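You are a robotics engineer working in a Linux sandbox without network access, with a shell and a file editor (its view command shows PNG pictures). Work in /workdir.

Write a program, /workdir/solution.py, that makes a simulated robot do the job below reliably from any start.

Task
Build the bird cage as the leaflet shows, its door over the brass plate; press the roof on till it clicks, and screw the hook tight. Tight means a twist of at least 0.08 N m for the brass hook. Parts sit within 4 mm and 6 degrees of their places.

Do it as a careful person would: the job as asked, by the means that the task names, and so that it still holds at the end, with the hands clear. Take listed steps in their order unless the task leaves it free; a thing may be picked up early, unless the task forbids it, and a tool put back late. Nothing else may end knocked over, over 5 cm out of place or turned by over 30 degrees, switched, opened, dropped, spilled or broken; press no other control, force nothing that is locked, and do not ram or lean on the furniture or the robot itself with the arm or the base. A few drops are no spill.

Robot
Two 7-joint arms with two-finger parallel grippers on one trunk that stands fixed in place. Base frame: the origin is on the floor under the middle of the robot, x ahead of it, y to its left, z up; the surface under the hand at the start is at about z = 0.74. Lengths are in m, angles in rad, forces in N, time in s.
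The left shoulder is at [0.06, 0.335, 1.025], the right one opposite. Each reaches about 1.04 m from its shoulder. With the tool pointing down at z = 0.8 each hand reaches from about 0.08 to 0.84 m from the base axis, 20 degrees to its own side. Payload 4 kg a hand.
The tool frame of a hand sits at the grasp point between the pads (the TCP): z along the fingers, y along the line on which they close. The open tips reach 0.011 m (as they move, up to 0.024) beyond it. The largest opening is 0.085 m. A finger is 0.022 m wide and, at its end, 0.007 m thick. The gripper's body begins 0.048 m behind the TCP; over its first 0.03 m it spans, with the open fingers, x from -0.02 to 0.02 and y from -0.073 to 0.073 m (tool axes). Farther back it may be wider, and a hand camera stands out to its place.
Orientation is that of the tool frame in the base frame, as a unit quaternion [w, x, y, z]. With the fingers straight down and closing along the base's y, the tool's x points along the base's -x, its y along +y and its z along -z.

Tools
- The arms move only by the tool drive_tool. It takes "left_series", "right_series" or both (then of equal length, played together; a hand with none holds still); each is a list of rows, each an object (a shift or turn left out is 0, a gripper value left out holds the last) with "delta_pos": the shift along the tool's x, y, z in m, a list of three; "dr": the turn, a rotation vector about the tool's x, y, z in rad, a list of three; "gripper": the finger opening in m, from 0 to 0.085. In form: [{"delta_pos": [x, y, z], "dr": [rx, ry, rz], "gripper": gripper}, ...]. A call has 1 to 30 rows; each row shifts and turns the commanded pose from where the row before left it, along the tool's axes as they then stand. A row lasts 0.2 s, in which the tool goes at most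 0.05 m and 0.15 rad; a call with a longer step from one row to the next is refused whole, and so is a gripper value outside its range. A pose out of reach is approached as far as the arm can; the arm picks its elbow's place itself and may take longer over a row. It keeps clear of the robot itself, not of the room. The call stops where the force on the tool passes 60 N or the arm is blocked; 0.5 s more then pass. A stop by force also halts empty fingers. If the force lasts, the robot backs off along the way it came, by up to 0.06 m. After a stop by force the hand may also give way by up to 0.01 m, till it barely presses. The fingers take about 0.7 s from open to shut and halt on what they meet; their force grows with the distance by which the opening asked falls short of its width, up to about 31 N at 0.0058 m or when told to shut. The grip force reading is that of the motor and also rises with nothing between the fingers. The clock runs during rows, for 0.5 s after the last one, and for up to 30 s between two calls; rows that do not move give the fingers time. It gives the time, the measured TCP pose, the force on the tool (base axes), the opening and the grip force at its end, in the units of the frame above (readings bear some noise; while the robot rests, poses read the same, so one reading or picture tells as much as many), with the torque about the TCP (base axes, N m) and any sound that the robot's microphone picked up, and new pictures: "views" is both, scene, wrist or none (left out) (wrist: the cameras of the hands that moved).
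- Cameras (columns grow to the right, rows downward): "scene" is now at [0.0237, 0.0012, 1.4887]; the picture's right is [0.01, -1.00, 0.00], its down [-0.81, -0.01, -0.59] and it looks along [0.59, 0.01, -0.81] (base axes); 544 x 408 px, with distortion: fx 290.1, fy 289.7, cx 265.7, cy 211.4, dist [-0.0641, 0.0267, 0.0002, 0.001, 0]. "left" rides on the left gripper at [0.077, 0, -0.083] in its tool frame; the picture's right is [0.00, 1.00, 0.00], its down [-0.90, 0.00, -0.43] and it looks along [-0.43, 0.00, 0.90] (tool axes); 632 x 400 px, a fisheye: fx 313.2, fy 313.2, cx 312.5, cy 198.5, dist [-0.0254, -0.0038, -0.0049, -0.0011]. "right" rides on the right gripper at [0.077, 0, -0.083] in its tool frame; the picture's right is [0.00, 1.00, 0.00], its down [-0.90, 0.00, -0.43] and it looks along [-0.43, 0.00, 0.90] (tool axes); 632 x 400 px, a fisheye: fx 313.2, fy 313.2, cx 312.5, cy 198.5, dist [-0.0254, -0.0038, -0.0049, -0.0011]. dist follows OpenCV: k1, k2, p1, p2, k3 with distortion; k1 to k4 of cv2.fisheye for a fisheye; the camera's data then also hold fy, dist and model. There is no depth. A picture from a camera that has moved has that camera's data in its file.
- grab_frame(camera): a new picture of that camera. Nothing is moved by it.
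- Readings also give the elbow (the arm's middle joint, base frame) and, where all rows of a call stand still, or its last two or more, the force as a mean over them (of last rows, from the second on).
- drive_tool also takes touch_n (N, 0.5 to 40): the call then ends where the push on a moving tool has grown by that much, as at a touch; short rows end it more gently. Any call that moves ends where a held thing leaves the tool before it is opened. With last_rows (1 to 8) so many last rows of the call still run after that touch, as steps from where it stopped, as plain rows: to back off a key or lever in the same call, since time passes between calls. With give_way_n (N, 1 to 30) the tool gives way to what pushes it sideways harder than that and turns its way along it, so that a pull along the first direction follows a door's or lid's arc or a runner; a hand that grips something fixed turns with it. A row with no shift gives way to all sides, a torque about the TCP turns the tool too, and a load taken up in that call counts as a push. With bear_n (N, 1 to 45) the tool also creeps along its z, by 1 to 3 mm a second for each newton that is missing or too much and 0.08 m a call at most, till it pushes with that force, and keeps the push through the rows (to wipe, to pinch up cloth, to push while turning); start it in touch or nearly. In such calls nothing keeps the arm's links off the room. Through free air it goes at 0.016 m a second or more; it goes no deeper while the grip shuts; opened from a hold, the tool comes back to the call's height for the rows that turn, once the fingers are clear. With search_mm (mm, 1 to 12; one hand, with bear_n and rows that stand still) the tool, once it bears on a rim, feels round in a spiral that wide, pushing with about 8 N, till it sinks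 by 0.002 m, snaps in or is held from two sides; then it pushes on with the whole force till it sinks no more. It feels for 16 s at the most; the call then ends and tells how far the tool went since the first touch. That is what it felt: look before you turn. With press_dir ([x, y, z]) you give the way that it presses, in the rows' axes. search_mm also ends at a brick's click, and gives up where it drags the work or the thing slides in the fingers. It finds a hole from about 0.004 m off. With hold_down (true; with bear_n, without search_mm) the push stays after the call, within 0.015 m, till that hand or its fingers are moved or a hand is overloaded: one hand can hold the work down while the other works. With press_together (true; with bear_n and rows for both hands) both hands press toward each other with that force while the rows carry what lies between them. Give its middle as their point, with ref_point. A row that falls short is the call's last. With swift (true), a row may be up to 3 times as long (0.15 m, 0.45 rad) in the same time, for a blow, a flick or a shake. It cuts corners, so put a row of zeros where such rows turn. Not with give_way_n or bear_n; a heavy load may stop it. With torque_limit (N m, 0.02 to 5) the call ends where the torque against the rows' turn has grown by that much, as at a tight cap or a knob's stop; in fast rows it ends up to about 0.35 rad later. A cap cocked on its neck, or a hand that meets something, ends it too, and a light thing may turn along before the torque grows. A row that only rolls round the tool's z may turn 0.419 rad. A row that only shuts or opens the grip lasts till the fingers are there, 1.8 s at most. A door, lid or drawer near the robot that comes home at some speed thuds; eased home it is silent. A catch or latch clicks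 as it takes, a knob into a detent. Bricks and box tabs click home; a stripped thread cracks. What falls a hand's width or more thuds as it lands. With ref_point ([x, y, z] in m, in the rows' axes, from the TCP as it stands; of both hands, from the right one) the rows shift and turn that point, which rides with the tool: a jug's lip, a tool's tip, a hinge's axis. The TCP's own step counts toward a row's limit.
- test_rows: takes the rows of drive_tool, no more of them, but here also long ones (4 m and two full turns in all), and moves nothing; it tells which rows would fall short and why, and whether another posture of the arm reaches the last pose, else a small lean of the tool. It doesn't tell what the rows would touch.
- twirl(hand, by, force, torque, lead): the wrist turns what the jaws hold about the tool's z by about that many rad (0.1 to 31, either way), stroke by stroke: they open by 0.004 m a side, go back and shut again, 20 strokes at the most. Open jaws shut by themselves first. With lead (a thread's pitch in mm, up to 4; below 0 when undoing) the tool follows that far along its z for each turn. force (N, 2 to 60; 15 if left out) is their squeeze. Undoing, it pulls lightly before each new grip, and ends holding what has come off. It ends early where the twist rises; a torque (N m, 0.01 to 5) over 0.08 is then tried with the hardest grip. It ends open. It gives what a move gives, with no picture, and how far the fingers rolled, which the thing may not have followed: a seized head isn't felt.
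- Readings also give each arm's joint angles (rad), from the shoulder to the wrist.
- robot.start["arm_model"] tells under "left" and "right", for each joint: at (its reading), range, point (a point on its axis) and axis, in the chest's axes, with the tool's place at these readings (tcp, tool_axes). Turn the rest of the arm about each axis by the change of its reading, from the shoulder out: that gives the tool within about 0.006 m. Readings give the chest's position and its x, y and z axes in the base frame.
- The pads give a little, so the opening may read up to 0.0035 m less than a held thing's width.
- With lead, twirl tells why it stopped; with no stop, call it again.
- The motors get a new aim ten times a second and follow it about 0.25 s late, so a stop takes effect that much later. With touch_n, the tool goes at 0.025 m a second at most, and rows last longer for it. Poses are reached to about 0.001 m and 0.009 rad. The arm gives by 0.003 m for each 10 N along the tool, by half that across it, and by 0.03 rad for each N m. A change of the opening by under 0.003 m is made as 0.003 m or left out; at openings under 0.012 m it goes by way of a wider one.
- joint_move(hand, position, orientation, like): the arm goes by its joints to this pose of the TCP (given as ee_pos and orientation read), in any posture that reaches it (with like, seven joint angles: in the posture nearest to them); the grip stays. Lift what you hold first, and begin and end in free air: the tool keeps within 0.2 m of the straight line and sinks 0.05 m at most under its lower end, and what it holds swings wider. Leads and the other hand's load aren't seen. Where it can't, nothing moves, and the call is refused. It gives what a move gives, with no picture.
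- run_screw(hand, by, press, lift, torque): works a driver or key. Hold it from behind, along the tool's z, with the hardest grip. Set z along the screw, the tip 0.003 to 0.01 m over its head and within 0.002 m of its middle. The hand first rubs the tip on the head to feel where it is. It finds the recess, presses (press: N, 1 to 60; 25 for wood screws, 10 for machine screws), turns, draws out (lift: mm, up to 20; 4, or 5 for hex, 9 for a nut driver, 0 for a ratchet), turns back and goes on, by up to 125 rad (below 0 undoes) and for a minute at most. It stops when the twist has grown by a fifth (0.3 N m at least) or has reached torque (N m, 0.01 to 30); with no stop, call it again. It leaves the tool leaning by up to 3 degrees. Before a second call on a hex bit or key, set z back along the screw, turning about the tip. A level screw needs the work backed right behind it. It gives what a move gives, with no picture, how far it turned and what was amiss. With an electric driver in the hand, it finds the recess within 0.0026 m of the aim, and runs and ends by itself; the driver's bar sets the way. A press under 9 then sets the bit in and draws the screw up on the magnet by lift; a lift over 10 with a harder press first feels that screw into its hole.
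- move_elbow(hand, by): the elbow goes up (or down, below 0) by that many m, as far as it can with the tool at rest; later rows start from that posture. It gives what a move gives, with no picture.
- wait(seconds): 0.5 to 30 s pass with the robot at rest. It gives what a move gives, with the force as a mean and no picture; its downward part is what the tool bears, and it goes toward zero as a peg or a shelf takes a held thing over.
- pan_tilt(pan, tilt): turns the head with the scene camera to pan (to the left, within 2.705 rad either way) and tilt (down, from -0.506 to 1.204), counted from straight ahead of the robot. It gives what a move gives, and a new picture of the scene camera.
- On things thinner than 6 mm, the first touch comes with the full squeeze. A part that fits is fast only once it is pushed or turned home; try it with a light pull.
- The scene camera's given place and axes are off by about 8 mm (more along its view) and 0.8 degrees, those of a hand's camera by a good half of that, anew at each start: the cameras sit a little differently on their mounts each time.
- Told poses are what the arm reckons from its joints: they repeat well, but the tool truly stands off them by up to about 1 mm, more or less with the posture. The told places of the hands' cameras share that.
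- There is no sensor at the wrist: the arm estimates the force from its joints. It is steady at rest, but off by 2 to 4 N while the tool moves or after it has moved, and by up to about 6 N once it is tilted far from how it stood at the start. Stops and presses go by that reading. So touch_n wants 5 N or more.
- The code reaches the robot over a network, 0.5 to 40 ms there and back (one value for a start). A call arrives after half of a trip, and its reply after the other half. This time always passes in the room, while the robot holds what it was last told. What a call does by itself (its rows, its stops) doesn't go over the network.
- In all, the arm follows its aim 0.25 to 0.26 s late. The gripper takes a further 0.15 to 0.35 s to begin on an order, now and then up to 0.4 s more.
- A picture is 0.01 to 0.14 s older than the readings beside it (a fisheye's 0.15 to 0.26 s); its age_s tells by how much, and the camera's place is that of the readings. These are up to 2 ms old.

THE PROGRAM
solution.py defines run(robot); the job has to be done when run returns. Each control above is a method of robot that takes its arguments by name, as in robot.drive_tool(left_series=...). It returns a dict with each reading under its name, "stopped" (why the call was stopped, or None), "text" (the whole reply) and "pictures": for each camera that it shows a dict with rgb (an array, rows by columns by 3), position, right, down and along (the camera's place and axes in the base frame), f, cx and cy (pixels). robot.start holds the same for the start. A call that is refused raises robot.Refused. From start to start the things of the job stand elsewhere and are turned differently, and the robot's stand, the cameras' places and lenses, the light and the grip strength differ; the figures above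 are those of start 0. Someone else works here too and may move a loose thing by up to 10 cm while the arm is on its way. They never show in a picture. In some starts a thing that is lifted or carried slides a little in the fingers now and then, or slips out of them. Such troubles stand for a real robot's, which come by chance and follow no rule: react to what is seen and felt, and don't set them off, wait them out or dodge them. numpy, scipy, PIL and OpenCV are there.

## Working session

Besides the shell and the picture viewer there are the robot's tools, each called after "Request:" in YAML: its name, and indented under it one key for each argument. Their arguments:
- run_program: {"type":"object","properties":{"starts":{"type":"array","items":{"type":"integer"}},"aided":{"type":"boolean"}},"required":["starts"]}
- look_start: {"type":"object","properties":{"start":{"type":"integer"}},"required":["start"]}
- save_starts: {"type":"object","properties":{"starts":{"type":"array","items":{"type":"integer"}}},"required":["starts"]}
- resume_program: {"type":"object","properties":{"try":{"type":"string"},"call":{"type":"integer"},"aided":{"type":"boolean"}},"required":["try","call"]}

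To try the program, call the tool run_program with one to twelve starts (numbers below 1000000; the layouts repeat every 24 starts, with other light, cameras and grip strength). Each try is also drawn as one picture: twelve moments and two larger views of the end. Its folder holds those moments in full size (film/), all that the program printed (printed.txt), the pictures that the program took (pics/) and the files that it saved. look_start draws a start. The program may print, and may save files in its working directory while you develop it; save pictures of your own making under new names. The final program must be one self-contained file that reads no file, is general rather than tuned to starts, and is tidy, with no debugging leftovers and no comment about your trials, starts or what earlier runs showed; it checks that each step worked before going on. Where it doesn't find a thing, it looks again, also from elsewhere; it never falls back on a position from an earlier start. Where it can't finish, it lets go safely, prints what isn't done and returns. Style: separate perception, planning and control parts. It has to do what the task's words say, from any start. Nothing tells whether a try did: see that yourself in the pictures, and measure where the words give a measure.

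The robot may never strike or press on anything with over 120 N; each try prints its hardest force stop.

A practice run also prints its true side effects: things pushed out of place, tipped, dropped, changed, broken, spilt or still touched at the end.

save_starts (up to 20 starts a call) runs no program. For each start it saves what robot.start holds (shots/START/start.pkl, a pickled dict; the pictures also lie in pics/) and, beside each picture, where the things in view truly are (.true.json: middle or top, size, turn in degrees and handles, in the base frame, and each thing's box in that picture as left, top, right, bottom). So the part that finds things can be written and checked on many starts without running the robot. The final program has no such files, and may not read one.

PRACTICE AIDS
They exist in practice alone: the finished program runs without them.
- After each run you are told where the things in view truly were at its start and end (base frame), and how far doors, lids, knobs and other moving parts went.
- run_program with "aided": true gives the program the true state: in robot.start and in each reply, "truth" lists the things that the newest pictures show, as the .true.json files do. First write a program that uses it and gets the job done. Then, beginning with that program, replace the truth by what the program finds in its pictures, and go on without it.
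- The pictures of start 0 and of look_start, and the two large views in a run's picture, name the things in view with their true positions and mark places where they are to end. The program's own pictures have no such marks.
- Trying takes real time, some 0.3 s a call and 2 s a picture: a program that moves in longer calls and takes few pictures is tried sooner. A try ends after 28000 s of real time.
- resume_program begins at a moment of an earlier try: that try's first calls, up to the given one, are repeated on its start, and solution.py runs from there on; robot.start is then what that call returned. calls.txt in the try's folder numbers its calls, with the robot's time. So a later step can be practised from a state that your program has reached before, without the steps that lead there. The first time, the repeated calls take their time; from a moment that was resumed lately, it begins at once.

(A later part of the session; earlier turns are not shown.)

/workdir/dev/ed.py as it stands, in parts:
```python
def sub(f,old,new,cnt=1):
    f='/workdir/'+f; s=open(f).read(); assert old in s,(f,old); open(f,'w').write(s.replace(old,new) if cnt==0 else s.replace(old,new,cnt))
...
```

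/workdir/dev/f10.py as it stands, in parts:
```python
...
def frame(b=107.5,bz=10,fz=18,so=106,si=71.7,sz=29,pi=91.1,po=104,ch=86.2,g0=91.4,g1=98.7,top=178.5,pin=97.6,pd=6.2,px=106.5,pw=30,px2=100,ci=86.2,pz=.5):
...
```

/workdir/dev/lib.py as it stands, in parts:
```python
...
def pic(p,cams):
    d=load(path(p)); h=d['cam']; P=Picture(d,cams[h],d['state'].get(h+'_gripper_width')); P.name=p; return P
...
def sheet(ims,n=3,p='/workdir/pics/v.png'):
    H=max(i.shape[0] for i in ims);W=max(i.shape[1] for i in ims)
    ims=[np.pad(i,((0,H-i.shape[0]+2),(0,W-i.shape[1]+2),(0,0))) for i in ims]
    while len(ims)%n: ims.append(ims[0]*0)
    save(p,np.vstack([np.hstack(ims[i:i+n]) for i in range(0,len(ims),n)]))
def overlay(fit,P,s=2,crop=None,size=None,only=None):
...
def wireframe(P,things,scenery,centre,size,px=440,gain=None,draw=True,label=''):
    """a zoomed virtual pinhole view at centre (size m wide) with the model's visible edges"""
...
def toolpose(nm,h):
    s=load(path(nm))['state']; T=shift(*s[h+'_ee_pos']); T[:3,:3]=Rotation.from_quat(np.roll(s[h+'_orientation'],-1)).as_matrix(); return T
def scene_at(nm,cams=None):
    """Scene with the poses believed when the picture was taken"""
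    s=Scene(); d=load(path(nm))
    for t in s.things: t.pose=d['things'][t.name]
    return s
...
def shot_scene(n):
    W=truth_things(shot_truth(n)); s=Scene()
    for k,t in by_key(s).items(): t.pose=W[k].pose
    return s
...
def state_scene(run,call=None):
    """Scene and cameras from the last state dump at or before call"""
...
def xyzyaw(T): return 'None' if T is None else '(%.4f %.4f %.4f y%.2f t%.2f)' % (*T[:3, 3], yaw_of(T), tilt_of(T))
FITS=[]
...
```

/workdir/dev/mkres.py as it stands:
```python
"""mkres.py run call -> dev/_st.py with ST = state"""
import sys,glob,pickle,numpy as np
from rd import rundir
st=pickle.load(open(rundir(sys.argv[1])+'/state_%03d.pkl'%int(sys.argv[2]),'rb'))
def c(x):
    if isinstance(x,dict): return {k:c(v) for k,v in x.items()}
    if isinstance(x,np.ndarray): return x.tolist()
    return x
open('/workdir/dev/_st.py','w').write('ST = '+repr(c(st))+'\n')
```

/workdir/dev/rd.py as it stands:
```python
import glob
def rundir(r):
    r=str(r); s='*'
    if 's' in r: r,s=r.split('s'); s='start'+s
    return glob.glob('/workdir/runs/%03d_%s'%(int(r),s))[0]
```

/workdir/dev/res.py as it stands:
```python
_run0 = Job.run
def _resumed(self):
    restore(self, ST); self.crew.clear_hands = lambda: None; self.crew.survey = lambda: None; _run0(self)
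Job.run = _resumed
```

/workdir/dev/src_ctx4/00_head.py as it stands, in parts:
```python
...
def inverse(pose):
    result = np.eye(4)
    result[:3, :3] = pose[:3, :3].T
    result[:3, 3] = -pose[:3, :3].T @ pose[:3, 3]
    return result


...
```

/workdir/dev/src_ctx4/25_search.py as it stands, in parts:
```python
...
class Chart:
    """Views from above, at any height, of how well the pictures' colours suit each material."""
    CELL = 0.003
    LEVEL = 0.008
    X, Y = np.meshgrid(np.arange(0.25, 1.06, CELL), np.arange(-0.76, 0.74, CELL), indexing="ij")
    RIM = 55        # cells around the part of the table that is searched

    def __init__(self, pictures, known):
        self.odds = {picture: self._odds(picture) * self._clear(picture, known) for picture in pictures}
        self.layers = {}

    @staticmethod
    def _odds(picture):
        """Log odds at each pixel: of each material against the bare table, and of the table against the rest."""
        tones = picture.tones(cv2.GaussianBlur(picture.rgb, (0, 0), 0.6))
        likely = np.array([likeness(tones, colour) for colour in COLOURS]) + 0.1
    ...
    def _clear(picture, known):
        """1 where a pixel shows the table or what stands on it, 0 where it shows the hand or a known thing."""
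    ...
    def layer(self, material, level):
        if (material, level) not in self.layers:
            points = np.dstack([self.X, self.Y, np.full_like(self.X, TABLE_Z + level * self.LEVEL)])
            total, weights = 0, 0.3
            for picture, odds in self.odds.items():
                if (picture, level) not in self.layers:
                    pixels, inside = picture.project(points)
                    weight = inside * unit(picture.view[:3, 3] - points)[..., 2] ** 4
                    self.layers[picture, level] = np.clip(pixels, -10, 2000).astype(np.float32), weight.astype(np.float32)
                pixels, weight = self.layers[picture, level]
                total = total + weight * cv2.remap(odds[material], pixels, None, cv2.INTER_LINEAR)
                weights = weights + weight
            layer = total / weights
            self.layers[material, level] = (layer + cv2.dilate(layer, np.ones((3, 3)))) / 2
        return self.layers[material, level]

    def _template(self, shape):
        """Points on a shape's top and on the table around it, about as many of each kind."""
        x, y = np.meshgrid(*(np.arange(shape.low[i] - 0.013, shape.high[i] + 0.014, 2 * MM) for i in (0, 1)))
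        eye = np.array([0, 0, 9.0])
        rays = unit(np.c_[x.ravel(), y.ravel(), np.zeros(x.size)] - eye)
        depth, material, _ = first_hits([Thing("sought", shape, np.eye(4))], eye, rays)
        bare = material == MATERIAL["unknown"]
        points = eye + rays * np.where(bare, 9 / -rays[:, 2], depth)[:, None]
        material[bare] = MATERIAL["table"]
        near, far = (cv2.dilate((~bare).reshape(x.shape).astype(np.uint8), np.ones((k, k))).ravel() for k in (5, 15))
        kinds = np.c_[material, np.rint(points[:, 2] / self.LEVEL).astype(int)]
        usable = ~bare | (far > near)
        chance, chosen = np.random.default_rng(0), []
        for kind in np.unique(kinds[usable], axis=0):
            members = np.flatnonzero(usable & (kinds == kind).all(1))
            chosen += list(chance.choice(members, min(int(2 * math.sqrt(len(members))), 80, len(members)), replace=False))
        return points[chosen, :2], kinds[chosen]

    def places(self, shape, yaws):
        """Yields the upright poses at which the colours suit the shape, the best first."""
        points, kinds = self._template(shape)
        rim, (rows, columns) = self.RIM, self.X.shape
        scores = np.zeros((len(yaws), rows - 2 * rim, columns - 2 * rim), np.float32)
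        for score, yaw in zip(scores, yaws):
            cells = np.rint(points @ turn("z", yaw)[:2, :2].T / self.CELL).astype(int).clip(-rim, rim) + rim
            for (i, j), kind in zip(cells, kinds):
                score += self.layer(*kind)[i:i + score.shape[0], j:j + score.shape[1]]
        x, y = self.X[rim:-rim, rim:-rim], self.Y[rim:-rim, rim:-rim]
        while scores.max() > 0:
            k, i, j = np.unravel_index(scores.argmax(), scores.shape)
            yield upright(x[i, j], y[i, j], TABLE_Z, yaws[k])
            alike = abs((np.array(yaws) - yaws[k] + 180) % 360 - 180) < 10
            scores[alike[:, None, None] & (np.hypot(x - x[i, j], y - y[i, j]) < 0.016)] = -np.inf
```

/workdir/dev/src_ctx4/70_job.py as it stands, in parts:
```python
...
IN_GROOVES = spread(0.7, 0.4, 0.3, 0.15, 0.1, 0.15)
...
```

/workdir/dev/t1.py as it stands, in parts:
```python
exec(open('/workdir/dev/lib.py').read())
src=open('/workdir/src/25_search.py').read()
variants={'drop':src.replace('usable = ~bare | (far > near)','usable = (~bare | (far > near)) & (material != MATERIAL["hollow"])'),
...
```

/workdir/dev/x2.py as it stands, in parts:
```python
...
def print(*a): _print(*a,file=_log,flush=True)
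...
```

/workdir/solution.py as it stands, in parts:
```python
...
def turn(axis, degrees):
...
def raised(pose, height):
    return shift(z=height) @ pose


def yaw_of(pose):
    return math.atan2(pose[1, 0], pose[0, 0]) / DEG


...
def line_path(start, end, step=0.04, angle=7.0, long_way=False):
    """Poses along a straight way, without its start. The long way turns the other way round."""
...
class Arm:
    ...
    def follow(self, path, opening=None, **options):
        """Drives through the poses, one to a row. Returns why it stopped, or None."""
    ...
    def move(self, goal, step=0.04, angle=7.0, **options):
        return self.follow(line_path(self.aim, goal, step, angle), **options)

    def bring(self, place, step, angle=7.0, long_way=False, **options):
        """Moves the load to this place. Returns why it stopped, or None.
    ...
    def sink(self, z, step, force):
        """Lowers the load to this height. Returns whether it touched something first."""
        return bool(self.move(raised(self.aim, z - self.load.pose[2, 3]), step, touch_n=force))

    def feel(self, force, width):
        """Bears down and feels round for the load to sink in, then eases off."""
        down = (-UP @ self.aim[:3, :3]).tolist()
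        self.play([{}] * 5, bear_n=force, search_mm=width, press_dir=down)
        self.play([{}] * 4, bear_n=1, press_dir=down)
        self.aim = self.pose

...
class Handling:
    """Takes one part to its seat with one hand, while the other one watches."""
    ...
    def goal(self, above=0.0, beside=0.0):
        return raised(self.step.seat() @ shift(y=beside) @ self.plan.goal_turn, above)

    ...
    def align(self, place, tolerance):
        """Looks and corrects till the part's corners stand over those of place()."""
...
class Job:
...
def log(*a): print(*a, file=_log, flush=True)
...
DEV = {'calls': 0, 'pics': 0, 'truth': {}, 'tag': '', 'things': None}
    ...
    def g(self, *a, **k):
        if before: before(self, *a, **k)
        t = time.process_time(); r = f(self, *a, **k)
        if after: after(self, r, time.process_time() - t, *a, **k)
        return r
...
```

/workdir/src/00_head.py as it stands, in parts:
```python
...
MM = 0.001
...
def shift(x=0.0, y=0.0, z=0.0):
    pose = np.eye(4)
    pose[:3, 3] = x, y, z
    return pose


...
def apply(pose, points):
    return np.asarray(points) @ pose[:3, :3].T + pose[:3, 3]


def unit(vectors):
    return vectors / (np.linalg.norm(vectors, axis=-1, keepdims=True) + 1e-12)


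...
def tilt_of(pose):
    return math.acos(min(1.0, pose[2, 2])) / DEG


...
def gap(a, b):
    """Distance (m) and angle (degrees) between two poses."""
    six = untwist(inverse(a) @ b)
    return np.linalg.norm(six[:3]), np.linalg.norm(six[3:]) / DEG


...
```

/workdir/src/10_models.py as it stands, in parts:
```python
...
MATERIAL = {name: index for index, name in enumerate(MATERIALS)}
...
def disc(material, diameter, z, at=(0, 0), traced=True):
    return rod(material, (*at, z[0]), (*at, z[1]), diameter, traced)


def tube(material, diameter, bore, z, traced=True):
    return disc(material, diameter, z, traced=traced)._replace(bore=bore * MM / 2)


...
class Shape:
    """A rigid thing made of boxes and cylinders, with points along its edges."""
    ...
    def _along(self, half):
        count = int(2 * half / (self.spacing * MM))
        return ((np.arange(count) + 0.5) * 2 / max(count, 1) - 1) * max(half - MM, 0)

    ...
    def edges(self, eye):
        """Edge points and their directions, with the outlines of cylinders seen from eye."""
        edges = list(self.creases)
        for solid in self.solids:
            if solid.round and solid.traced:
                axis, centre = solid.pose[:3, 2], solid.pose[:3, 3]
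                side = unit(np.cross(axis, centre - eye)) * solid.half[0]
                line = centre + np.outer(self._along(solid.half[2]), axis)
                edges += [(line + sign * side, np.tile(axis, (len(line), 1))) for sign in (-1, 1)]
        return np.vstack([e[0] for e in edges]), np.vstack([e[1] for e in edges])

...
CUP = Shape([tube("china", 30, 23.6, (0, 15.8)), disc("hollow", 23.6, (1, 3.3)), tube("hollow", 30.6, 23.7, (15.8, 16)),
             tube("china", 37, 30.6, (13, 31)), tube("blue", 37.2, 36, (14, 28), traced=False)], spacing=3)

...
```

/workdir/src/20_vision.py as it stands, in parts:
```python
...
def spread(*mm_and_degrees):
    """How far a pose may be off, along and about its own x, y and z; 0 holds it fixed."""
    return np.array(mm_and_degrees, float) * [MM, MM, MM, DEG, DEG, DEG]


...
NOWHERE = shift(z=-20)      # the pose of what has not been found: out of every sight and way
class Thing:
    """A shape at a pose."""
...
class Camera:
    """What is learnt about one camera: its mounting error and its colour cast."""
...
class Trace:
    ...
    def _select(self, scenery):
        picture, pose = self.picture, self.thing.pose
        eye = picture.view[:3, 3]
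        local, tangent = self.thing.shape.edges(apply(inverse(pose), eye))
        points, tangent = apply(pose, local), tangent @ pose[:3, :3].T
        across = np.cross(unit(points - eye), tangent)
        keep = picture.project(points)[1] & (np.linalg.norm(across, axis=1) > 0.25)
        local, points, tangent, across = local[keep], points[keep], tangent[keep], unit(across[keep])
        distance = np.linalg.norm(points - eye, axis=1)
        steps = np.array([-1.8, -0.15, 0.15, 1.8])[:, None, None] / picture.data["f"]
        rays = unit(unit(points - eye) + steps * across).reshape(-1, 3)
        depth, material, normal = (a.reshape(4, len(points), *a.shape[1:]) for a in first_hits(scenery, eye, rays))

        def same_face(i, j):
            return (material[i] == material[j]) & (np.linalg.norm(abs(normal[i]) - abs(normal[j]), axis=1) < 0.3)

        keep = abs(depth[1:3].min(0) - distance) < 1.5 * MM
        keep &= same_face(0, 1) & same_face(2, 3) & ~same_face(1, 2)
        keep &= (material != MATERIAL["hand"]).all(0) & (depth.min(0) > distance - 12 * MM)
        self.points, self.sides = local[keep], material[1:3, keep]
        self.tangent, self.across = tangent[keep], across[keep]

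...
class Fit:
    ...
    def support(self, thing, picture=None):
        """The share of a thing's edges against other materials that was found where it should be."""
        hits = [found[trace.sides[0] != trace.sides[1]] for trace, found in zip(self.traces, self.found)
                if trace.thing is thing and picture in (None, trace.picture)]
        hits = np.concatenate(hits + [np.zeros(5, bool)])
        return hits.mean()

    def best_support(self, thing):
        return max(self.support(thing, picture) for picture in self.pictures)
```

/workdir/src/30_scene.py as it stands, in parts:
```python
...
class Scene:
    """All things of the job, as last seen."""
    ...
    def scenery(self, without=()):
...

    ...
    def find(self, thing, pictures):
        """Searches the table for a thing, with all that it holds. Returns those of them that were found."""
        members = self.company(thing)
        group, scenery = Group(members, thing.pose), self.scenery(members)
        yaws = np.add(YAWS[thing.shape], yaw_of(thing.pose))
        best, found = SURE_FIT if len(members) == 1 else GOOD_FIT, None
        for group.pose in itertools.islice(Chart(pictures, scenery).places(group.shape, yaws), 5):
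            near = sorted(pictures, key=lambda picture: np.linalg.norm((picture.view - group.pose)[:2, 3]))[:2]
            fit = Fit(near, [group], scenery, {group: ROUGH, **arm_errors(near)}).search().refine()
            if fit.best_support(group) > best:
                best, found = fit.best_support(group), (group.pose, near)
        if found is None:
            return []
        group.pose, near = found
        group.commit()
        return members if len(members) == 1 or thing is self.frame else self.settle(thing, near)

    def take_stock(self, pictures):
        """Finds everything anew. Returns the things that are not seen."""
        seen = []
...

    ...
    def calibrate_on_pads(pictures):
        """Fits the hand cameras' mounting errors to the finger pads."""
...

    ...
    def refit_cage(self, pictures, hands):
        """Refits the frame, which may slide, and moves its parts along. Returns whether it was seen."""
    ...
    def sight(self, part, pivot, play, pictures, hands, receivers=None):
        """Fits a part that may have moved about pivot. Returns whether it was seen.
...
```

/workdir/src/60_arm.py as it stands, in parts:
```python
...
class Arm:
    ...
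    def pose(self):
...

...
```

```bash
cd /workdir && cat dev/ed.py && python3 - <<'E'
exec(open('dev/ed.py').read())
f='/workdir/src/25_search.py'
sub(f,'''    RIM = 55        # cells around the part of the table that is searched
''','''    RIM = 55        # cells around the part of the table that is searched
    UNSEEN = -0.15  # the log odds of a place that no picture shows
''')
sub(f,'{picture: self._odds(picture) * self._clear(picture, known) for picture in pictures}','''{picture: np.where(self._clear(picture, known), self._odds(picture), np.float32(self.UNSEEN))
                     for picture in pictures}''')
sub(f,'total, weights = 0, 0.3','total, weights = 0.3 * self.UNSEEN, 0.3')
sub(f,'''        near, far = (cv2.dilate''','''        points[material == MATERIAL["hollow"], 2] = np.median(points[~bare & (material != MATERIAL["hollow"]), 2])
        near, far = (cv2.dilate''')
sub(f,'while scores.max() > 0:','while True:')
E
cat dev/s1.py | head -30
cat > dev/s5.py <<'E'
exec(open('/workdir/dev/lib.py').read())
import time
for st in map(int,sys.argv[1:]):
    cams={h:Camera(h) for h in('left','right')}
    P=[pic(f'23s{st}/p00{k}',cams) for k in range(4)]
    t=time.time(); Scene.calibrate_on_pads(P); s=Scene(); miss=s.take_stock(P); T=shot_scene(st)
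    e=[min(gap(a.pose,b.pose)[0] for b in T.things if b.shape is a.shape)/MM for a in s.things]
    ch=Chart(P,[t for t in T.things if t.shape is not CUP])
    print(st,[m.name for m in miss],np.round(e),'%.0fs'%(time.time()-t),[round(min(gap(q.pose,p)[0] for q in T.cups)/MM) for p in itertools.islice(ch.places(CUP,[0]),4)],flush=True)
E
(python3 dev/s5.py 0 1 2 3 4 5 & python3 dev/s5.py 6 7 8 9 10 11; wait)
```

```text
def sub(f,old,new,cnt=1):
    f='/workdir/'+f; s=open(f).read(); assert old in s,(f,old); open(f,'w').write(s.replace(old,new) if cnt==0 else s.replace(old,new,cnt))
def cut(f,a,b,new):
    f='/workdir/'+f; s=open(f).read(); i=s.index(a); j=s.index(b,i) if b else len(s); open(f,'w').write(s[:i]+new+s[j:])
M,V,S,R,P,A,J=['src/%s.py'%n for n in('10_models','20_vision','30_scene','40_reach','50_plans','60_arm','70_job')]
C,H,J,Q='src/70_crew.py','src/75_handling.py','src/80_job.py','src/25_search.py'
exec(open('/workdir/dev/lib.py').read())
import time
for st in map(int,sys.argv[1:]):
    cams={h:Camera(h) for h in('left','right')}
    P=[pic(f'23s{st}/p00{k}',cams) for k in range(4)]
    t=time.time()
    for c in cams.values(): Fit([p for p in P if p.camera is c],[],[],{c:MOUNT_ERROR},True).search(40).search(24).search(10).refine()
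    T=shot_scene(st); out=[]; known=[]
    for th,yaws in((T.frame,range(-135,-45,4)),(T.pan,range(-135,-45,5)),(T.roof,range(-135,-45,4)),(T.rack,range(-180,180,4)),(T.perch_holder,range(-180,0,5)),(T.door_holder,range(-180,180,6)),(T.cups[0],[0])):
        g=Group(T.company(th),th.pose); res=[]; ch=Chart(P,known)
        for pose in itertools.islice(ch.places(g.shape,list(yaws)),4):
            g.pose=pose; near=sorted(P,key=lambda p:np.linalg.norm(p.view[:2,3]-pose[:2,3]))[:2]
            fit=Fit(near,[g],known+[T.table],{g:ROUGH,**{p:ARM_ERROR for p in near}}).search().refine(); pose=g.pose
            ref=min([th]+(T.cups if th.shape is CUP else []),key=lambda q:gap(q.pose,pose)[0])
            sym={FRAME:90,PAN:90,ROOF:90,PERCH_HOLDER:180,CUP:1}.get(th.shape,360)
            res.append('%.0f/%.0f:%02.0f'%(gap(ref.pose,pose)[0]/MM,(yaw_of(pose)-yaw_of(ref.pose)+sym/2)%sym-sym/2,100*fit.support(g)))
        out.append(th.name.split()[-2 if 'holder' in th.name else -1][:4]+' '+' '.join(res)); known+=T.company(th)
    print(st,' | '.join(out),'t %.1f'%(time.time()-t))
6 [] [1. 1. 1. 2. 1. 0. 0. 0. 1. 2. 1. 2. 2. 0. 1.] 32s [1, 1, 650, 622]
0 ['perch'] [1. 1. 1. 1. 2. 1. 1. 1. 2. 2. 1. 1. 2. 1. 1.] 32s [1, 2, 617, 629]
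1 [] [0. 1. 1. 2. 3. 3. 3. 3. 4. 5. 1. 1. 1. 1. 1.] 30s [1, 3, 654, 630]
7 [] [1. 1. 0. 1. 2. 1. 1. 1. 2. 2. 1. 1. 0. 0. 1.] 30s [1, 1, 597, 571]
8 [] [0. 1. 1. 1. 2. 2. 2. 2. 3. 3. 1. 0. 1. 0. 0.] 32s [1, 1, 593, 190]
2 [] [0. 2. 2. 1. 2. 1. 1. 1. 3. 3. 1. 0. 1. 1. 1.] 32s [2, 2, 606, 560]
9 ['second seed cup'] [    1.     2.     0.     0.     1.     1.     1.     1.     3.     3.     1.     1.     1.     1. 20746.] 32s [2, 653, 628, 647]
3 ['perch'] [0. 1. 1. 2. 1. 0. 1. 1. 1. 2. 2. 3. 3. 2. 3.] 31s [3, 3, 578, 564]
10 [] [1. 1. 1. 1. 1. 1. 1. 1. 3. 2. 2. 2. 2. 2. 2.] 31s [1, 1, 598, 110]
4 [] [1. 2. 1. 2. 1. 2. 2. 2. 2. 2. 0. 0. 1. 1. 1.] 31s [0, 2, 467]
5 [] [1. 1. 1. 0. 1. 1. 1. 1. 4. 3. 1. 1. 2. 1. 0.] 30s [1, 1, 249, 645]
11 [] [0. 1. 0. 1. 3. 2. 2. 2. 4. 4. 1. 0. 0. 1. 1.] 31s [2, 0, 531, 572]Traceback (most recent call last):
  File "<stdin>", line 3, in <module>
  File "<string>", line 2, in sub
FileNotFoundError: [Errno 2] No such file or directory: '/workdir//workdir/src/25_search.py'
```

```bash
cd /workdir && python3 - <<'E'
exec(open('dev/ed.py').read())
f=Q
sub(f,'''    RIM = 55        # cells around the part of the table that is searched
''','''    RIM = 55        # cells around the part of the table that is searched
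    UNSEEN = -0.15  # the log odds of a place that no picture shows
''')
sub(f,'{picture: self._odds(picture) * self._clear(picture, known) for picture in pictures}','''{picture: np.where(self._clear(picture, known), self._odds(picture), np.float32(self.UNSEEN))
                     for picture in pictures}''')
sub(f,'total, weights = 0, 0.3','total, weights = 0.3 * self.UNSEEN, 0.3')
sub(f,'''        near, far = (cv2.dilate''','''        hollow = material == MATERIAL["hollow"]
        points[hollow, 2] = np.median(points[~bare & ~hollow, 2])
        near, far = (cv2.dilate''')
sub(f,'while scores.max() > 0:','while True:')
E
export OMP_NUM_THREADS=1 OPENBLAS_NUM_THREADS=1; (python3 dev/s5.py 0 1 2 3 4 5 & python3 dev/s5.py 6 7 8 9 10 11; wait)
```

```text
6 [] [1. 1. 1. 1. 1. 1. 1. 1. 2. 2. 1. 2. 2. 1. 2.] 28s [1, 1, 379, 366]
0 ['perch'] [1. 1. 1. 0. 2. 1. 1. 1. 2. 2. 1. 1. 2. 1. 1.] 29s [1, 2, 771, 807]
7 [] [1. 1. 0. 1. 2. 1. 2. 2. 2. 2. 1. 1. 1. 1. 1.] 28s [1, 1, 322, 316]
1 [] [0. 1. 1. 2. 3. 3. 3. 3. 3. 5. 1. 1. 1. 1. 2.] 28s [1, 3, 311, 300]
8 [] [0. 1. 1. 1. 2. 2. 2. 2. 3. 3. 1. 0. 1. 0. 0.] 28s [1, 1, 395, 326]
2 [] [0. 2. 2. 1. 1. 1. 1. 1. 2. 2. 2. 0. 2. 1. 2.] 30s [2, 2, 342, 351]
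9 [] [1. 2. 0. 0. 1. 0. 1. 1. 3. 3. 1. 1. 1. 1. 2.] 27s [2, 2, 387, 390]
3 ['perch'] [0. 1. 1. 2. 1. 1. 1. 1. 1. 1. 3. 3. 3. 3. 2.] 29s [3, 1, 370, 105]
10 [] [1. 0. 1. 1. 1. 1. 1. 1. 3. 2. 2. 2. 2. 2. 2.] 27s [3, 1, 349, 355]
4 [] [1. 2. 1. 2. 1. 2. 2. 3. 2. 2. 0. 1. 0. 1. 0.] 28s [0, 1, 411, 411]
11 ['perch'] [ 0.  1.  0.  1.  3.  2.  2.  2. 16. 16.  1.  0.  0.  1.  1.] 27s [2, 0, 314, 349]
5 ['perch'] [ 1.  1.  1.  1.  0.  1.  1.  1. 33. 33.  1.  1.  2.  1.  1.] 28s [1, 1, 333, 392]
```

```bash
cd /workdir && cat > dev/t1.py <<'E'
exec(open('/workdir/dev/lib.py').read())
ims=[]
for st in (0,3,5,11):
    cams={h:Camera(h) for h in('left','right')}
    P=[pic(f'23s{st}/p00{k}',cams) for k in range(4)]
    Scene.calibrate_on_pads(P)
    T=shot_scene(st); print(st,xyzyaw(T.perch_holder.pose))
    c=T.perch_holder.pose[:3,3]+(0,0,.02)
    for p in P[:2]: ims.append(wireframe(p,[T.perch,T.perch_holder],T.scenery(),c,0.24,330))
    T.perch_holder.pose=NOWHERE; T.perch.pose=NOWHERE@shift(z=.032)
    VERBOSE=True; r=T.find(T.perch_holder,P); VERBOSE=False
    ims+=[overlay(FITS[-2],p,crop=True,size=330) for p in FITS[-2].pictures]
sheet(ims,4)
E
python3 dev/t1.py
```

```text
0 (0.5110 0.3780 0.7400 y-86.00 t0.00)
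  FIT perch holder (0.5109 0.3763 0.7400 y-85.84 t0.00):0.81/0.88 n 94
  FIT perch holder (0.5096 0.3940 0.7400 y-85.74 t0.00):0.62/0.86 n 90
  FIT perch holder (0.5122 0.3578 0.7400 y-85.80 t0.00):0.49/0.80 n 106
  FIT perch holder (0.5139 0.3352 0.7400 y-85.82 t0.00):0.42/0.56 n 115
  FIT perch holder (0.5088 0.4047 0.7400 y-85.69 t0.00):0.57/0.80 n 90
  FIT perch (0.5109 0.3772 0.7720 y-85.85 t0.00):0.19/0.00 n 11
  FIT perch holder (0.5109 0.3760 0.7400 y-85.85 t0.00):0.88/0.88 n 82
3 (0.5060 0.3800 0.7400 y-74.00 t0.00)
  FIT perch holder (0.5080 0.3793 0.7400 y-73.88 t0.00):0.81/0.87 n 97
  FIT perch holder (0.5028 0.3974 0.7400 y-73.92 t0.00):0.62/0.80 n 90
  FIT perch holder (0.5131 0.3619 0.7400 y-73.83 t0.00):0.51/0.76 n 102
  FIT perch holder (0.4999 0.4076 0.7400 y-73.90 t0.00):0.57/0.60 n 96
  FIT perch holder (0.5079 0.3794 0.7400 y-73.81 t0.00):0.79/0.84 n 97
  FIT perch (0.5084 0.3783 0.7720 y-73.90 t0.00):0.25/0.00 n 11
  FIT perch holder (0.5079 0.3795 0.7400 y-73.86 t0.00):0.88/0.84 n 86
5 (0.5000 0.3800 0.7400 y-115.00 t0.00)
  FIT perch holder (0.5004 0.3782 0.7400 y64.98 t0.00):0.79/0.81 n 166
  FIT perch holder (0.5002 0.3779 0.7400 y64.98 t0.00):0.77/0.80 n 166
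  FIT perch holder (0.5002 0.3783 0.7400 y64.97 t0.00):0.79/0.83 n 166
  FIT perch holder (0.5144 0.4087 0.7400 y64.89 t0.00):0.53/0.84 n 120
  FIT perch holder (0.4859 0.3479 0.7400 y65.08 t0.00):0.45/0.60 n 196
  FIT perch (0.5144 0.4087 0.7720 y64.89 t0.00):0.00/0.00 n 7
  FIT perch holder (0.5144 0.4089 0.7400 y64.89 t0.00):0.59/0.83 n 113
11 (0.4850 0.3840 0.7400 y-107.00 t0.00)
  FIT perch holder (0.4840 0.3820 0.7400 y73.35 t0.00):0.85/0.80 n 148
  FIT perch holder (0.4838 0.3818 0.7400 y73.33 t0.00):0.86/0.80 n 148
  FIT perch holder (0.4889 0.3988 0.7400 y73.23 t0.00):0.60/0.87 n 125
  FIT perch holder (0.4838 0.3822 0.7400 y73.32 t0.00):0.85/0.82 n 149
  FIT perch holder (0.4754 0.3543 0.7400 y73.34 t0.00):0.47/0.63 n 172
  FIT perch (0.4889 0.3988 0.7720 y73.23 t0.00):0.00/0.00 n 7
  FIT perch holder (0.4888 0.3989 0.7400 y73.23 t0.00):0.67/0.88 n 118
```

View /workdir/pics/v.png

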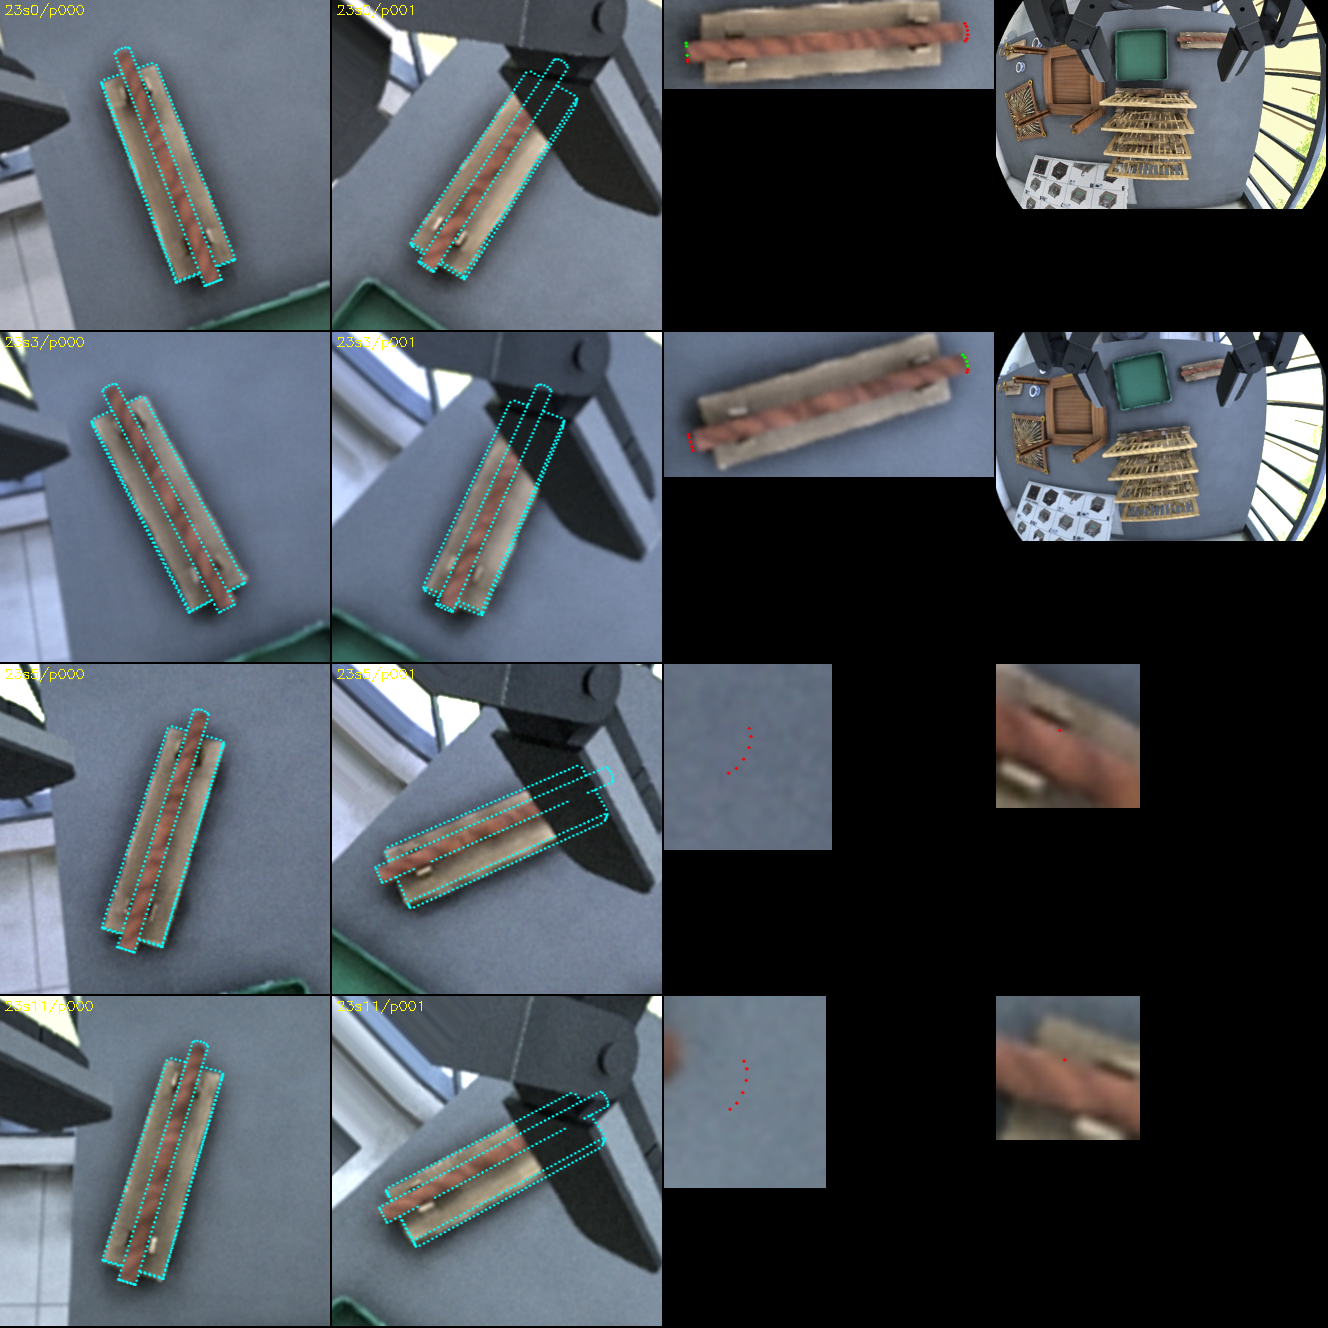

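```bash
cd /workdir && python3 - <<'E'
exec(open('dev/ed.py').read())
sub(M,'''                axis, centre = solid.pose[:3, 2], solid.pose[:3, 3]
                side = unit(np.cross(axis, centre - eye)) * solid.half[0]
                line = centre + np.outer(self._along(solid.half[2]), axis)
                edges +=''','''                axis, centre, radius = solid.pose[:3, 2], solid.pose[:3, 3], solid.half[0]
                across = np.cross(axis, centre - eye)
                sine = radius / max(np.linalg.norm(across), radius)
                side = unit(across) * radius * math.sqrt(1 - sine ** 2)
                line = centre + np.cross(axis, unit(across)) * radius * sine + np.outer(self._along(solid.half[2]), axis)
                edges +=''')
sub(V,'[-1.8, -0.15, 0.15, 1.8]','[-1.8, -0.03, 0.03, 1.8]')
sub(S,'''            if fit.best_support(group) > best:
                best, found = fit.best_support(group), (group.pose, near)''','''            if fit.support(group) > best:
                best, found = fit.support(group), (group.pose, near)''')
E
cat dev/t2.py; export OMP_NUM_THREADS=1 OPENBLAS_NUM_THREADS=1; (python3 dev/s5.py 0 1 2 3 4 5 & python3 dev/s5.py 6 7 8 9 10 11; wait)
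```

```text
exec(open('/workdir/dev/lib.py').read())
np.set_printoptions(precision=1)
SL=spread(3,0.8,3,1,3,1)
for run,ks in (('28s1',[117,119,121,123,125,134,136,138,140,142,144,148,152,156,181,185,191,213]),('28s0',[93,95,97,101,110,112,116])):
  _,cams=state_scene(run)
  for k in ks:
    P=[pic(run+'/p%03d'%j,cams) for j in (k,k+1)]; d=P[0].data; s=scene_at(run+'/p%03d'%k)
    cup=s.cups['second' in d['tag']]; T=toolpose(run+'/p%03d'%k,'right'); hand=Thing('h',P[0].pads,T)
    s.holders[s.frame]=[s.pan,*s.sides,s.back]; s.refit_cage(P,[hand])
    ok=s.sight(cup,T,SL,P,[hand],{s.back:IN_GROOVES}); mid=apply(cup.pose,(0,0,.0155))
    t=min([t for t in d['truth'] if 'cup' in t['name']],key=lambda t:np.linalg.norm(t['centre']-mid))
    f=FITS[-1]; g=f.targets[0]
    print(k,d['tag'][:5],ok,'est-true',(mid-t['centre'])*1000,'tilt true',t['tilt'],'est %.1f'%tilt_of(cup.pose),cup.pose[:2,2]/DEG,'sup %.2f %.2f'%(f.support(g,P[0]),f.support(g,P[1])))
6 [] [1. 1. 1. 1. 1. 1. 1. 1. 2. 2. 1. 2. 2. 1. 1.] 26s [1, 1, 383, 366]
0 [] [1. 1. 1. 0. 1. 1. 1. 1. 2. 3. 1. 1. 2. 1. 1.] 27s [1, 2, 754, 784]
7 [] [1. 1. 0. 1. 2. 1. 2. 2. 2. 2. 1. 1. 1. 1. 0.] 27s [1, 1, 319, 321]
1 [] [0. 1. 1. 2. 3. 3. 3. 3. 3. 5. 1. 1. 1. 1. 1.] 27s [1, 3, 311, 300]
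8 [] [0. 1. 1. 1. 2. 2. 2. 2. 3. 3. 1. 0. 0. 0. 0.] 27s [1, 1, 395, 326]
2 [] [1. 1. 1. 1. 3. 1. 1. 1. 3. 2. 1. 0. 1. 1. 1.] 27s [2, 2, 348, 339]
3 [] [1. 1. 1. 1. 0. 1. 0. 0. 1. 2. 2. 3. 3. 2. 2.] 26s [3, 1, 370, 105]
9 [] [0. 2. 0. 0. 1. 0. 0. 0. 2. 3. 1. 1. 1. 2. 2.] 27s [2, 2, 387, 391]
4 [] [1. 4. 1. 2. 1. 2. 2. 3. 2. 2. 1. 1. 0. 2. 1.] 25s [0, 1, 411, 411]
10 [] [1. 2. 1. 1. 1. 1. 1. 1. 3. 2. 1. 2. 1. 1. 2.] 26s [1, 1, 349, 355]
5 [] [1. 1. 1. 1. 0. 1. 1. 1. 3. 3. 1. 1. 2. 1. 1.] 25s [1, 1, 388, 343]
11 [] [0. 1. 1. 1. 3. 2. 2. 2. 3. 4. 1. 1. 1. 0. 1.] 25s [1, 0, 313, 314]
```

```bash
cd /workdir && cat > dev/t2.py <<'E'
exec(open('/workdir/dev/lib.py').read())
np.set_printoptions(precision=1)
SL=spread(3,0.8,3,1,3,1)
base=[tube("china", 30, 23.6, (0, 15.8)), disc("hollow", 23.6, (1, 3.3)), tube("hollow", 30.6, 23.7, (15.8, 16))]
VAR={'a':CUP,'b':Shape(base+[tube("china", 37, 30.6, (13, 31)), tube("blue", 37.1, 36, (13, 30.9))],3),'c':Shape(base+[tube("china", 37, 30.6, (13, 31))],3)}
ims=[]
for run,ks in (('28s1',[117,121,125,136,140,144,152,181,191]),('28s0',[93,97,101,112,116])):
  _,cams=state_scene(run)
  for k in ks:
    out=[]
    for n,shape in VAR.items():
      if n not in sys.argv[1]: continue
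      P=[pic(run+'/p%03d'%j,cams) for j in (k,k+1)]; d=P[0].data; s=scene_at(run+'/p%03d'%k)
      cup=s.cups['second' in d['tag']]; T=toolpose(run+'/p%03d'%k,'right'); hand=Thing('h',P[0].pads,T); cup.shape=shape
      s.holders[s.frame]=[s.pan,*s.sides,s.back]; s.refit_cage(P,[hand])
      ok=s.sight(cup,T,SL,P,[hand],{s.back:IN_GROOVES}); mid=apply(cup.pose,(0,0,.0155))
      t=min([t for t in d['truth'] if 'cup' in t['name']],key=lambda t:np.linalg.norm(t['centre']-mid))
      f=FITS[-1]; g=f.targets[0]
      out.append('%s %s t%.1f s%.2f %.2f'%(n,(mid-t['centre'])*1000,tilt_of(cup.pose),f.support(g,P[0]),f.support(g,P[1])))
    if k in (121,152,97): ims+=[wireframe(p,[cup,s.back],s.scenery()+[hand],mid,0.085,330,draw=dr) for p in P for dr in (0,1)]
    print(k,'true',t['tilt'],' | '.join(out),flush=True)
sheet(ims,4)
E
python3 dev/t2.py abc
```

```text
117 true 1 a [-1.7  0.2 -0.7] t0.9 s0.87 0.36 | b [-1.7  0.4 -0.6] t1.5 s0.89 0.35 | c [-1.6  0.3 -0.6] t0.8 s0.88 0.39
121 true 3 a [-1.5 -0.4 -1.5] t1.4 s0.72 0.74 | b [-2.2  0.  -1.1] t1.1 s0.86 0.68 | c [-1.3 -0.2 -1.4] t2.3 s0.80 0.70
125 true 5 a [-1.7 -1.6 -1.5] t3.6 s0.73 0.50 | b [-1.7 -1.6 -1.3] t3.0 s0.90 0.65 | c [-1.7 -1.5 -1.6] t3.6 s0.68 0.37
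136 true 0 a [-1.   0.1 -1.2] t0.7 s0.89 0.15 | b [-0.8  0.  -2.2] t0.4 s0.88 0.08 | c [-1.   0.1 -1.2] t0.7 s0.89 0.15
140 true 1 a [-1.  -0.5 -1.4] t1.3 s0.87 0.33 | b [-0.8 -0.6 -2.2] t0.9 s0.89 0.31 | c [-1.  -0.5 -1.4] t1.3 s0.87 0.33
144 true 7 a [-1.2  0.3 -2.6] t7.3 s0.89 0.42 | b [-1.2  0.2 -2. ] t5.3 s0.86 0.59 | c [-1.2  0.3 -2.6] t7.3 s0.89 0.42
152 true 9 a [-1.7 -0.5 -1.4] t5.2 s0.66 0.00 | b [-1.7 -0.5 -1.4] t5.4 s0.79 0.00 | c [-1.8 -0.5 -1.4] t5.7 s0.65 0.00
181 true 0 a [-1.2 -0.8 -0.1] t0.5 s0.88 0.38 | b [-1.  -0.8 -2. ] t0.3 s0.89 0.00 | c [-1.2 -0.8 -0.1] t0.5 s0.88 0.38
191 true 1 a [-1.3 -0.7 -1.3] t1.4 s0.87 0.36 | b [-1.1 -0.7 -1.1] t0.4 s0.89 0.33 | c [-1.2 -0.7 -1.3] t1.4 s0.87 0.36
93 true 0 a [-1.1 -0.1 -1.9] t0.4 s0.91 0.55 | b [-1.1  0.  -1.8] t0.3 s0.85 0.46 | c [-1.   0.1 -1.8] t0.4 s0.91 0.53
97 true 5 a [-1.2 -1.  -2.1] t4.0 s0.85 0.61 | b [-1.3 -0.9 -2.2] t2.7 s0.86 0.62 | c [-1.2 -0.9 -2.1] t4.0 s0.87 0.72
101 true 6 a [-0.9 -0.9 -2.4] t4.7 s0.85 0.68 | b [-1.  -0.9 -2.2] t3.4 s0.88 0.70 | c [-0.9 -0.9 -2.4] t4.7 s0.85 0.67
112 true 1 a [-0.7 -1.4 -0.3] t0.4 s0.91 0.33 | b [-0.9 -1.5 -0.5] t0.4 s0.90 0.33 | c [-0.7 -1.3 -0.3] t0.4 s0.91 0.45
116 true 0 a [-0.6 -1.  -2.2] t0.7 s0.83 0.00 | b [-0.6 -0.9 -2.5] t0.3 s0.87 0.00 | c [-0.6 -1.  -2.2] t0.7 s0.83 0.00
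```

View /workdir/pics/v.png

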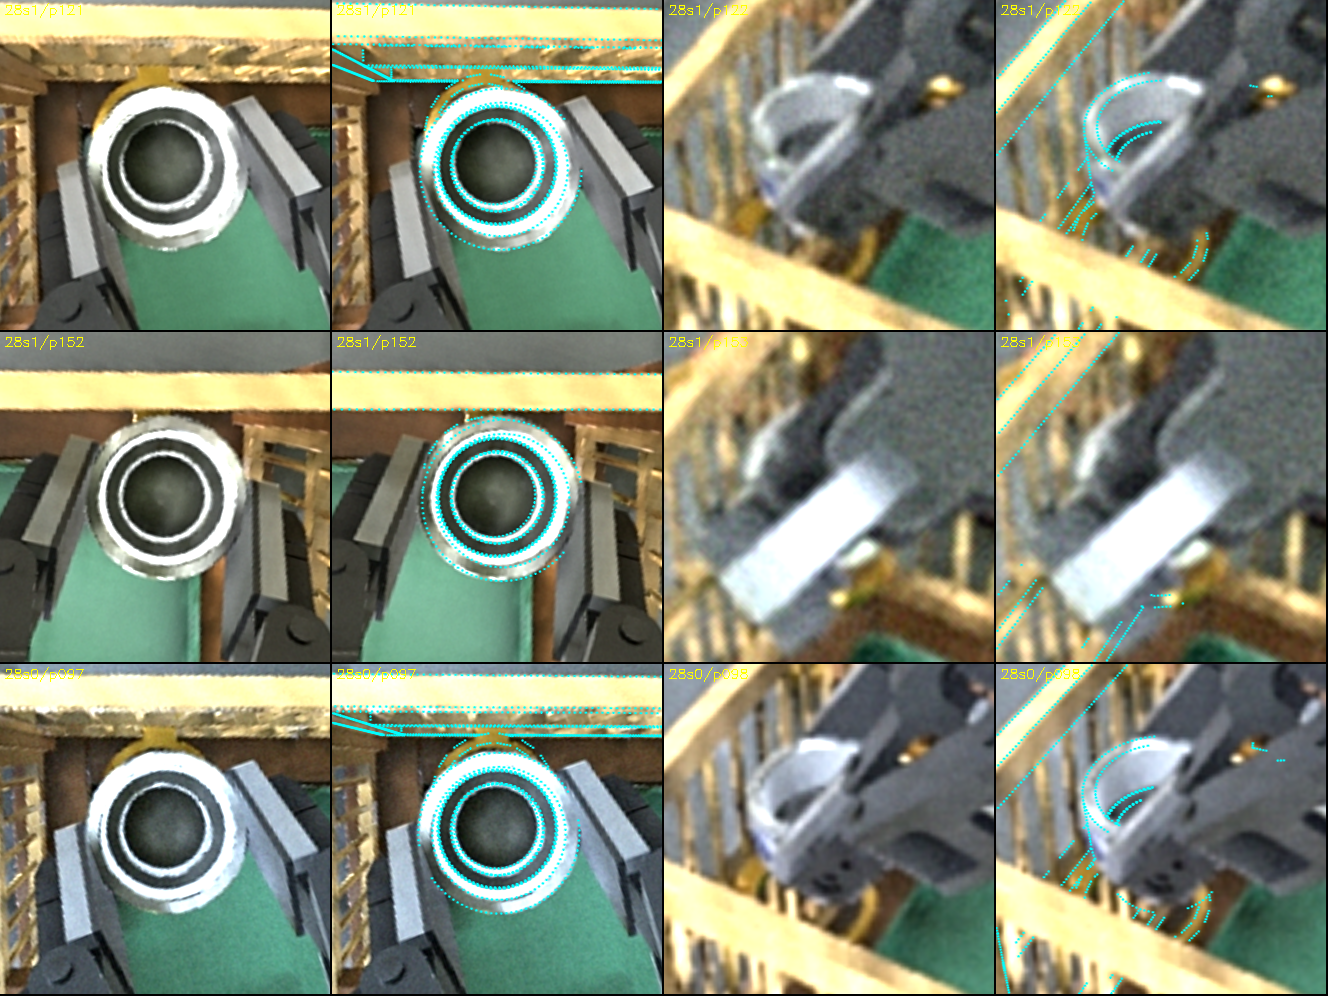

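```bash
cd /workdir && python3 - <<'E'
exec(open('dev/ed.py').read())
sub(M,'''tube("china", 37, 30.6, (13, 31)), tube("blue", 37.2, 36, (14, 28), traced=False)], spacing=3)''','''tube("china", 37, 30.6, (13, 31))], spacing=3)''')
E
grep -h "CHECK.*cup" runs/02[4-8]*/log.txt
cat > dev/e12.py <<'E'
def _truth_cup(self):
    mid = apply(self.part.pose, (0, 0, .0155)); T = [t for t in (DEV['last'].get('truth') or []) if 'cup' in t['name']]
    if T:
        t = min(T, key=lambda t: np.linalg.norm(t['centre'] - mid)); log('     TRUE', t['centre'], t['tilt'], 'est', np.round(mid, 4))
def _place(self, x, y, z, tilt=0):
    """foot centre at ring centre + (x, y, z) mm in the frame's axes; z from ring top; low side toward the robot"""
    F = self.scene.frame.pose; g = self.goal(self.step.entry)
    W = shift(*g[:3, 3]) @ turn('z', yaw_of(F))
    return W @ shift(x * MM, y * MM, z * MM) @ turn('y', -tilt) @ inverse(W) @ g
def _exp_insert(self):
    arm = self.arm
    def out():
        log('   OUT above seat %.1f' % (self.above_seat / MM)); self.sight(); _truth_cup(self); log('   SEEN above %.1f tilt %.1f' % (self.above_seat / MM, tilt_of(self.part.pose)))
        arm.move(raised(arm.aim, self.step.entry + 0.007 - self.above_seat), 0.003)
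    for kind, x, y in [('tilt', 1.5, 0), ('tilt', -1.5, 0), ('tilt', 0, 1.5), ('tilt', 0, -1.5), ('tilt', 1.2, 1.2), ('tilt', -1.2, -1.2),
                       ('feel4', 1.5, 0), ('feel4', -2, 0), ('feel4', 0, 2), ('feel8', 0, -2), ('feel8', 1.5, 0), ('feel8', -2, 0)]:
        log('== TEST', kind, x, y); x -= 0.8
        if kind == 'tilt':
            self.align(lambda: _place(self, x, y, 6), 1.0 * MM)
            arm.bring(_place(self, x + 2.5, y, 7, 16), 0.003, 3)
            way = [(2.5, 4, 16), (2.2, 2.5, 16), (1.0, 1.3, 16), (-0.2, 0.2, 15), (-0.8, -1, 13), (-0.8, -2, 10), (-0.8, -3, 7), (-0.6, -4, 4), (-0.3, -5, 2), (0, -6.5, 0)]
            H = inverse(self.part.pose) @ arm.aim
            path = [_place(self, x + dx, y, z, t) @ H for dx, z, t in way]
            path = [p for a, b in zip([arm.aim] + path, path) for p in line_path(a, b, 0.0012, 1.6)]
            log('   PATH', arm.follow(path, touch_n=12))
            arm.sink(self.goal()[2, 3] - 0.003, 0.0015, 6)
        else:
            self.align(lambda: _place(self, x, y, 4), 0.7 * MM)
            if arm.sink(self.goal()[2, 3] - 0.003, 0.001, 5) and self.above_seat > 4 * MM:
                log('   LANDED %.1f' % (self.above_seat / MM)); arm.feel(int(kind[4:]), 3)
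        out()
    raise SystemExit
Handling.insert = _exp_insert
_r1 = run
def run(robot):
    try: _r1(robot)
    except SystemExit: pass
E
cd dev && python3 mkres.py 28s0 327 && cd .. && python3 dev/build.py dev/_st.py dev/res.py dev/e12.py && python3 -c "import ast;ast.parse(open('solution.py').read())"; cat dev/build.py; grep -n "== run" runs/028_start0/log.txt; grep -A3 "run first seed" runs/028_start0/log.txt | cut -c1-100
```

```text
     CHECK first seed cup [ 1.54 -0.73 -1.75  0.    0.15 -0.27] (0.6837 0.0209 0.8390 y-160.26 t0.25)
     CHECK second seed cup [ 0.12 -1.22 -2.43 -0.07 -0.31 -0.21] (0.6853 -0.0640 0.8385 y159.91 t0.15)
     CHECK first seed cup [ 1.33  0.31 -2.86  1.01  0.96  0.08] (0.6838 0.0208 0.8388 y-159.90 t1.55)
     CHECK second seed cup [ 1.36 -0.22  0.91 -0.34  0.36  0.28] (0.6836 -0.0642 0.8405 y160.22 t0.78)
2057 lines
"""build.py [final | experiment.py ...]"""
import glob,sys
s=''.join(open(f).read() for f in sorted(glob.glob('/workdir/src/*.py'))).rstrip()+'\n'
if sys.argv[1:]!=['final']:
    s+=open('/workdir/dev/debug.py').read()
    for f in sys.argv[1:]: s+='\n'+open(f).read()
compile(s,'solution.py','exec'); open('/workdir/solution.py','w').write(s); print(len(s.splitlines()),'lines')
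66:== run floor pan left cost 3.4
122:== run first side grille left cost 7.9
243:== run second side grille left cost 2.2
357:== run back grille left cost 7.8
467:== run first seed cup right cost 9.6
541:== run second seed cup right cost 11.3
617:== run perch left cost 0.7
674:== run front grille left cost 6.3
756:== run sliding door right cost 4.0
826:== run roof right cost 1.5
900:== run hook right cost 8.5
== run first seed cup right cost 9.6
  #328 l joint 0  [0.3297, 0.38, 1.1398] F [0.2, -1.8, 2.1] [0.12, 0.07, -0.07] w 0.0141 q [-0.13 -0
  #329 r joint 0  [0.4843, -0.1806, 1.0301] F [1.7, -0.9, 0.4] [0.07, 0.49, -0.06] w 0.0853 q [-0.05
  #330 r drive 1  [0.4844, -0.1806, 1.0301] F [2.1, -0.6, 0.3] [-0.04, 0.56, -0.11] w 0.0605 q [-0.0
  #332 p090 right run first seed cup
     FIT first seed cup:0.94 | first seed cup [-1.4 -0.8  0.   0.   0.  -2.4] n 112
  #333 r drive 6  [0.4914, -0.2026, 0.8207] F [1.1, -1.3, 0.7] [0.06, 0.32, -0.03] w 0.0601 q [-0.1 
  #335 p091 right run first seed cup
     FIT first seed cup:0.82 | first seed cup [ 0.3  0.2  0.   0.   0.  -0. ] n 93
  #336 r drive 1  [0.4922, -0.2028, 0.8112] F [1.8, -1.3, 0.7] [-0.09, 0.57, -0.11] w 0.0605 q [-0.1
  #337 r drive 9 {'touch_n': 9} [0.4828, -0.1816, 0.7788] F [0.8, -0.9, 0.6] [0.0, 0.19, 0.02] w 0.0
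```

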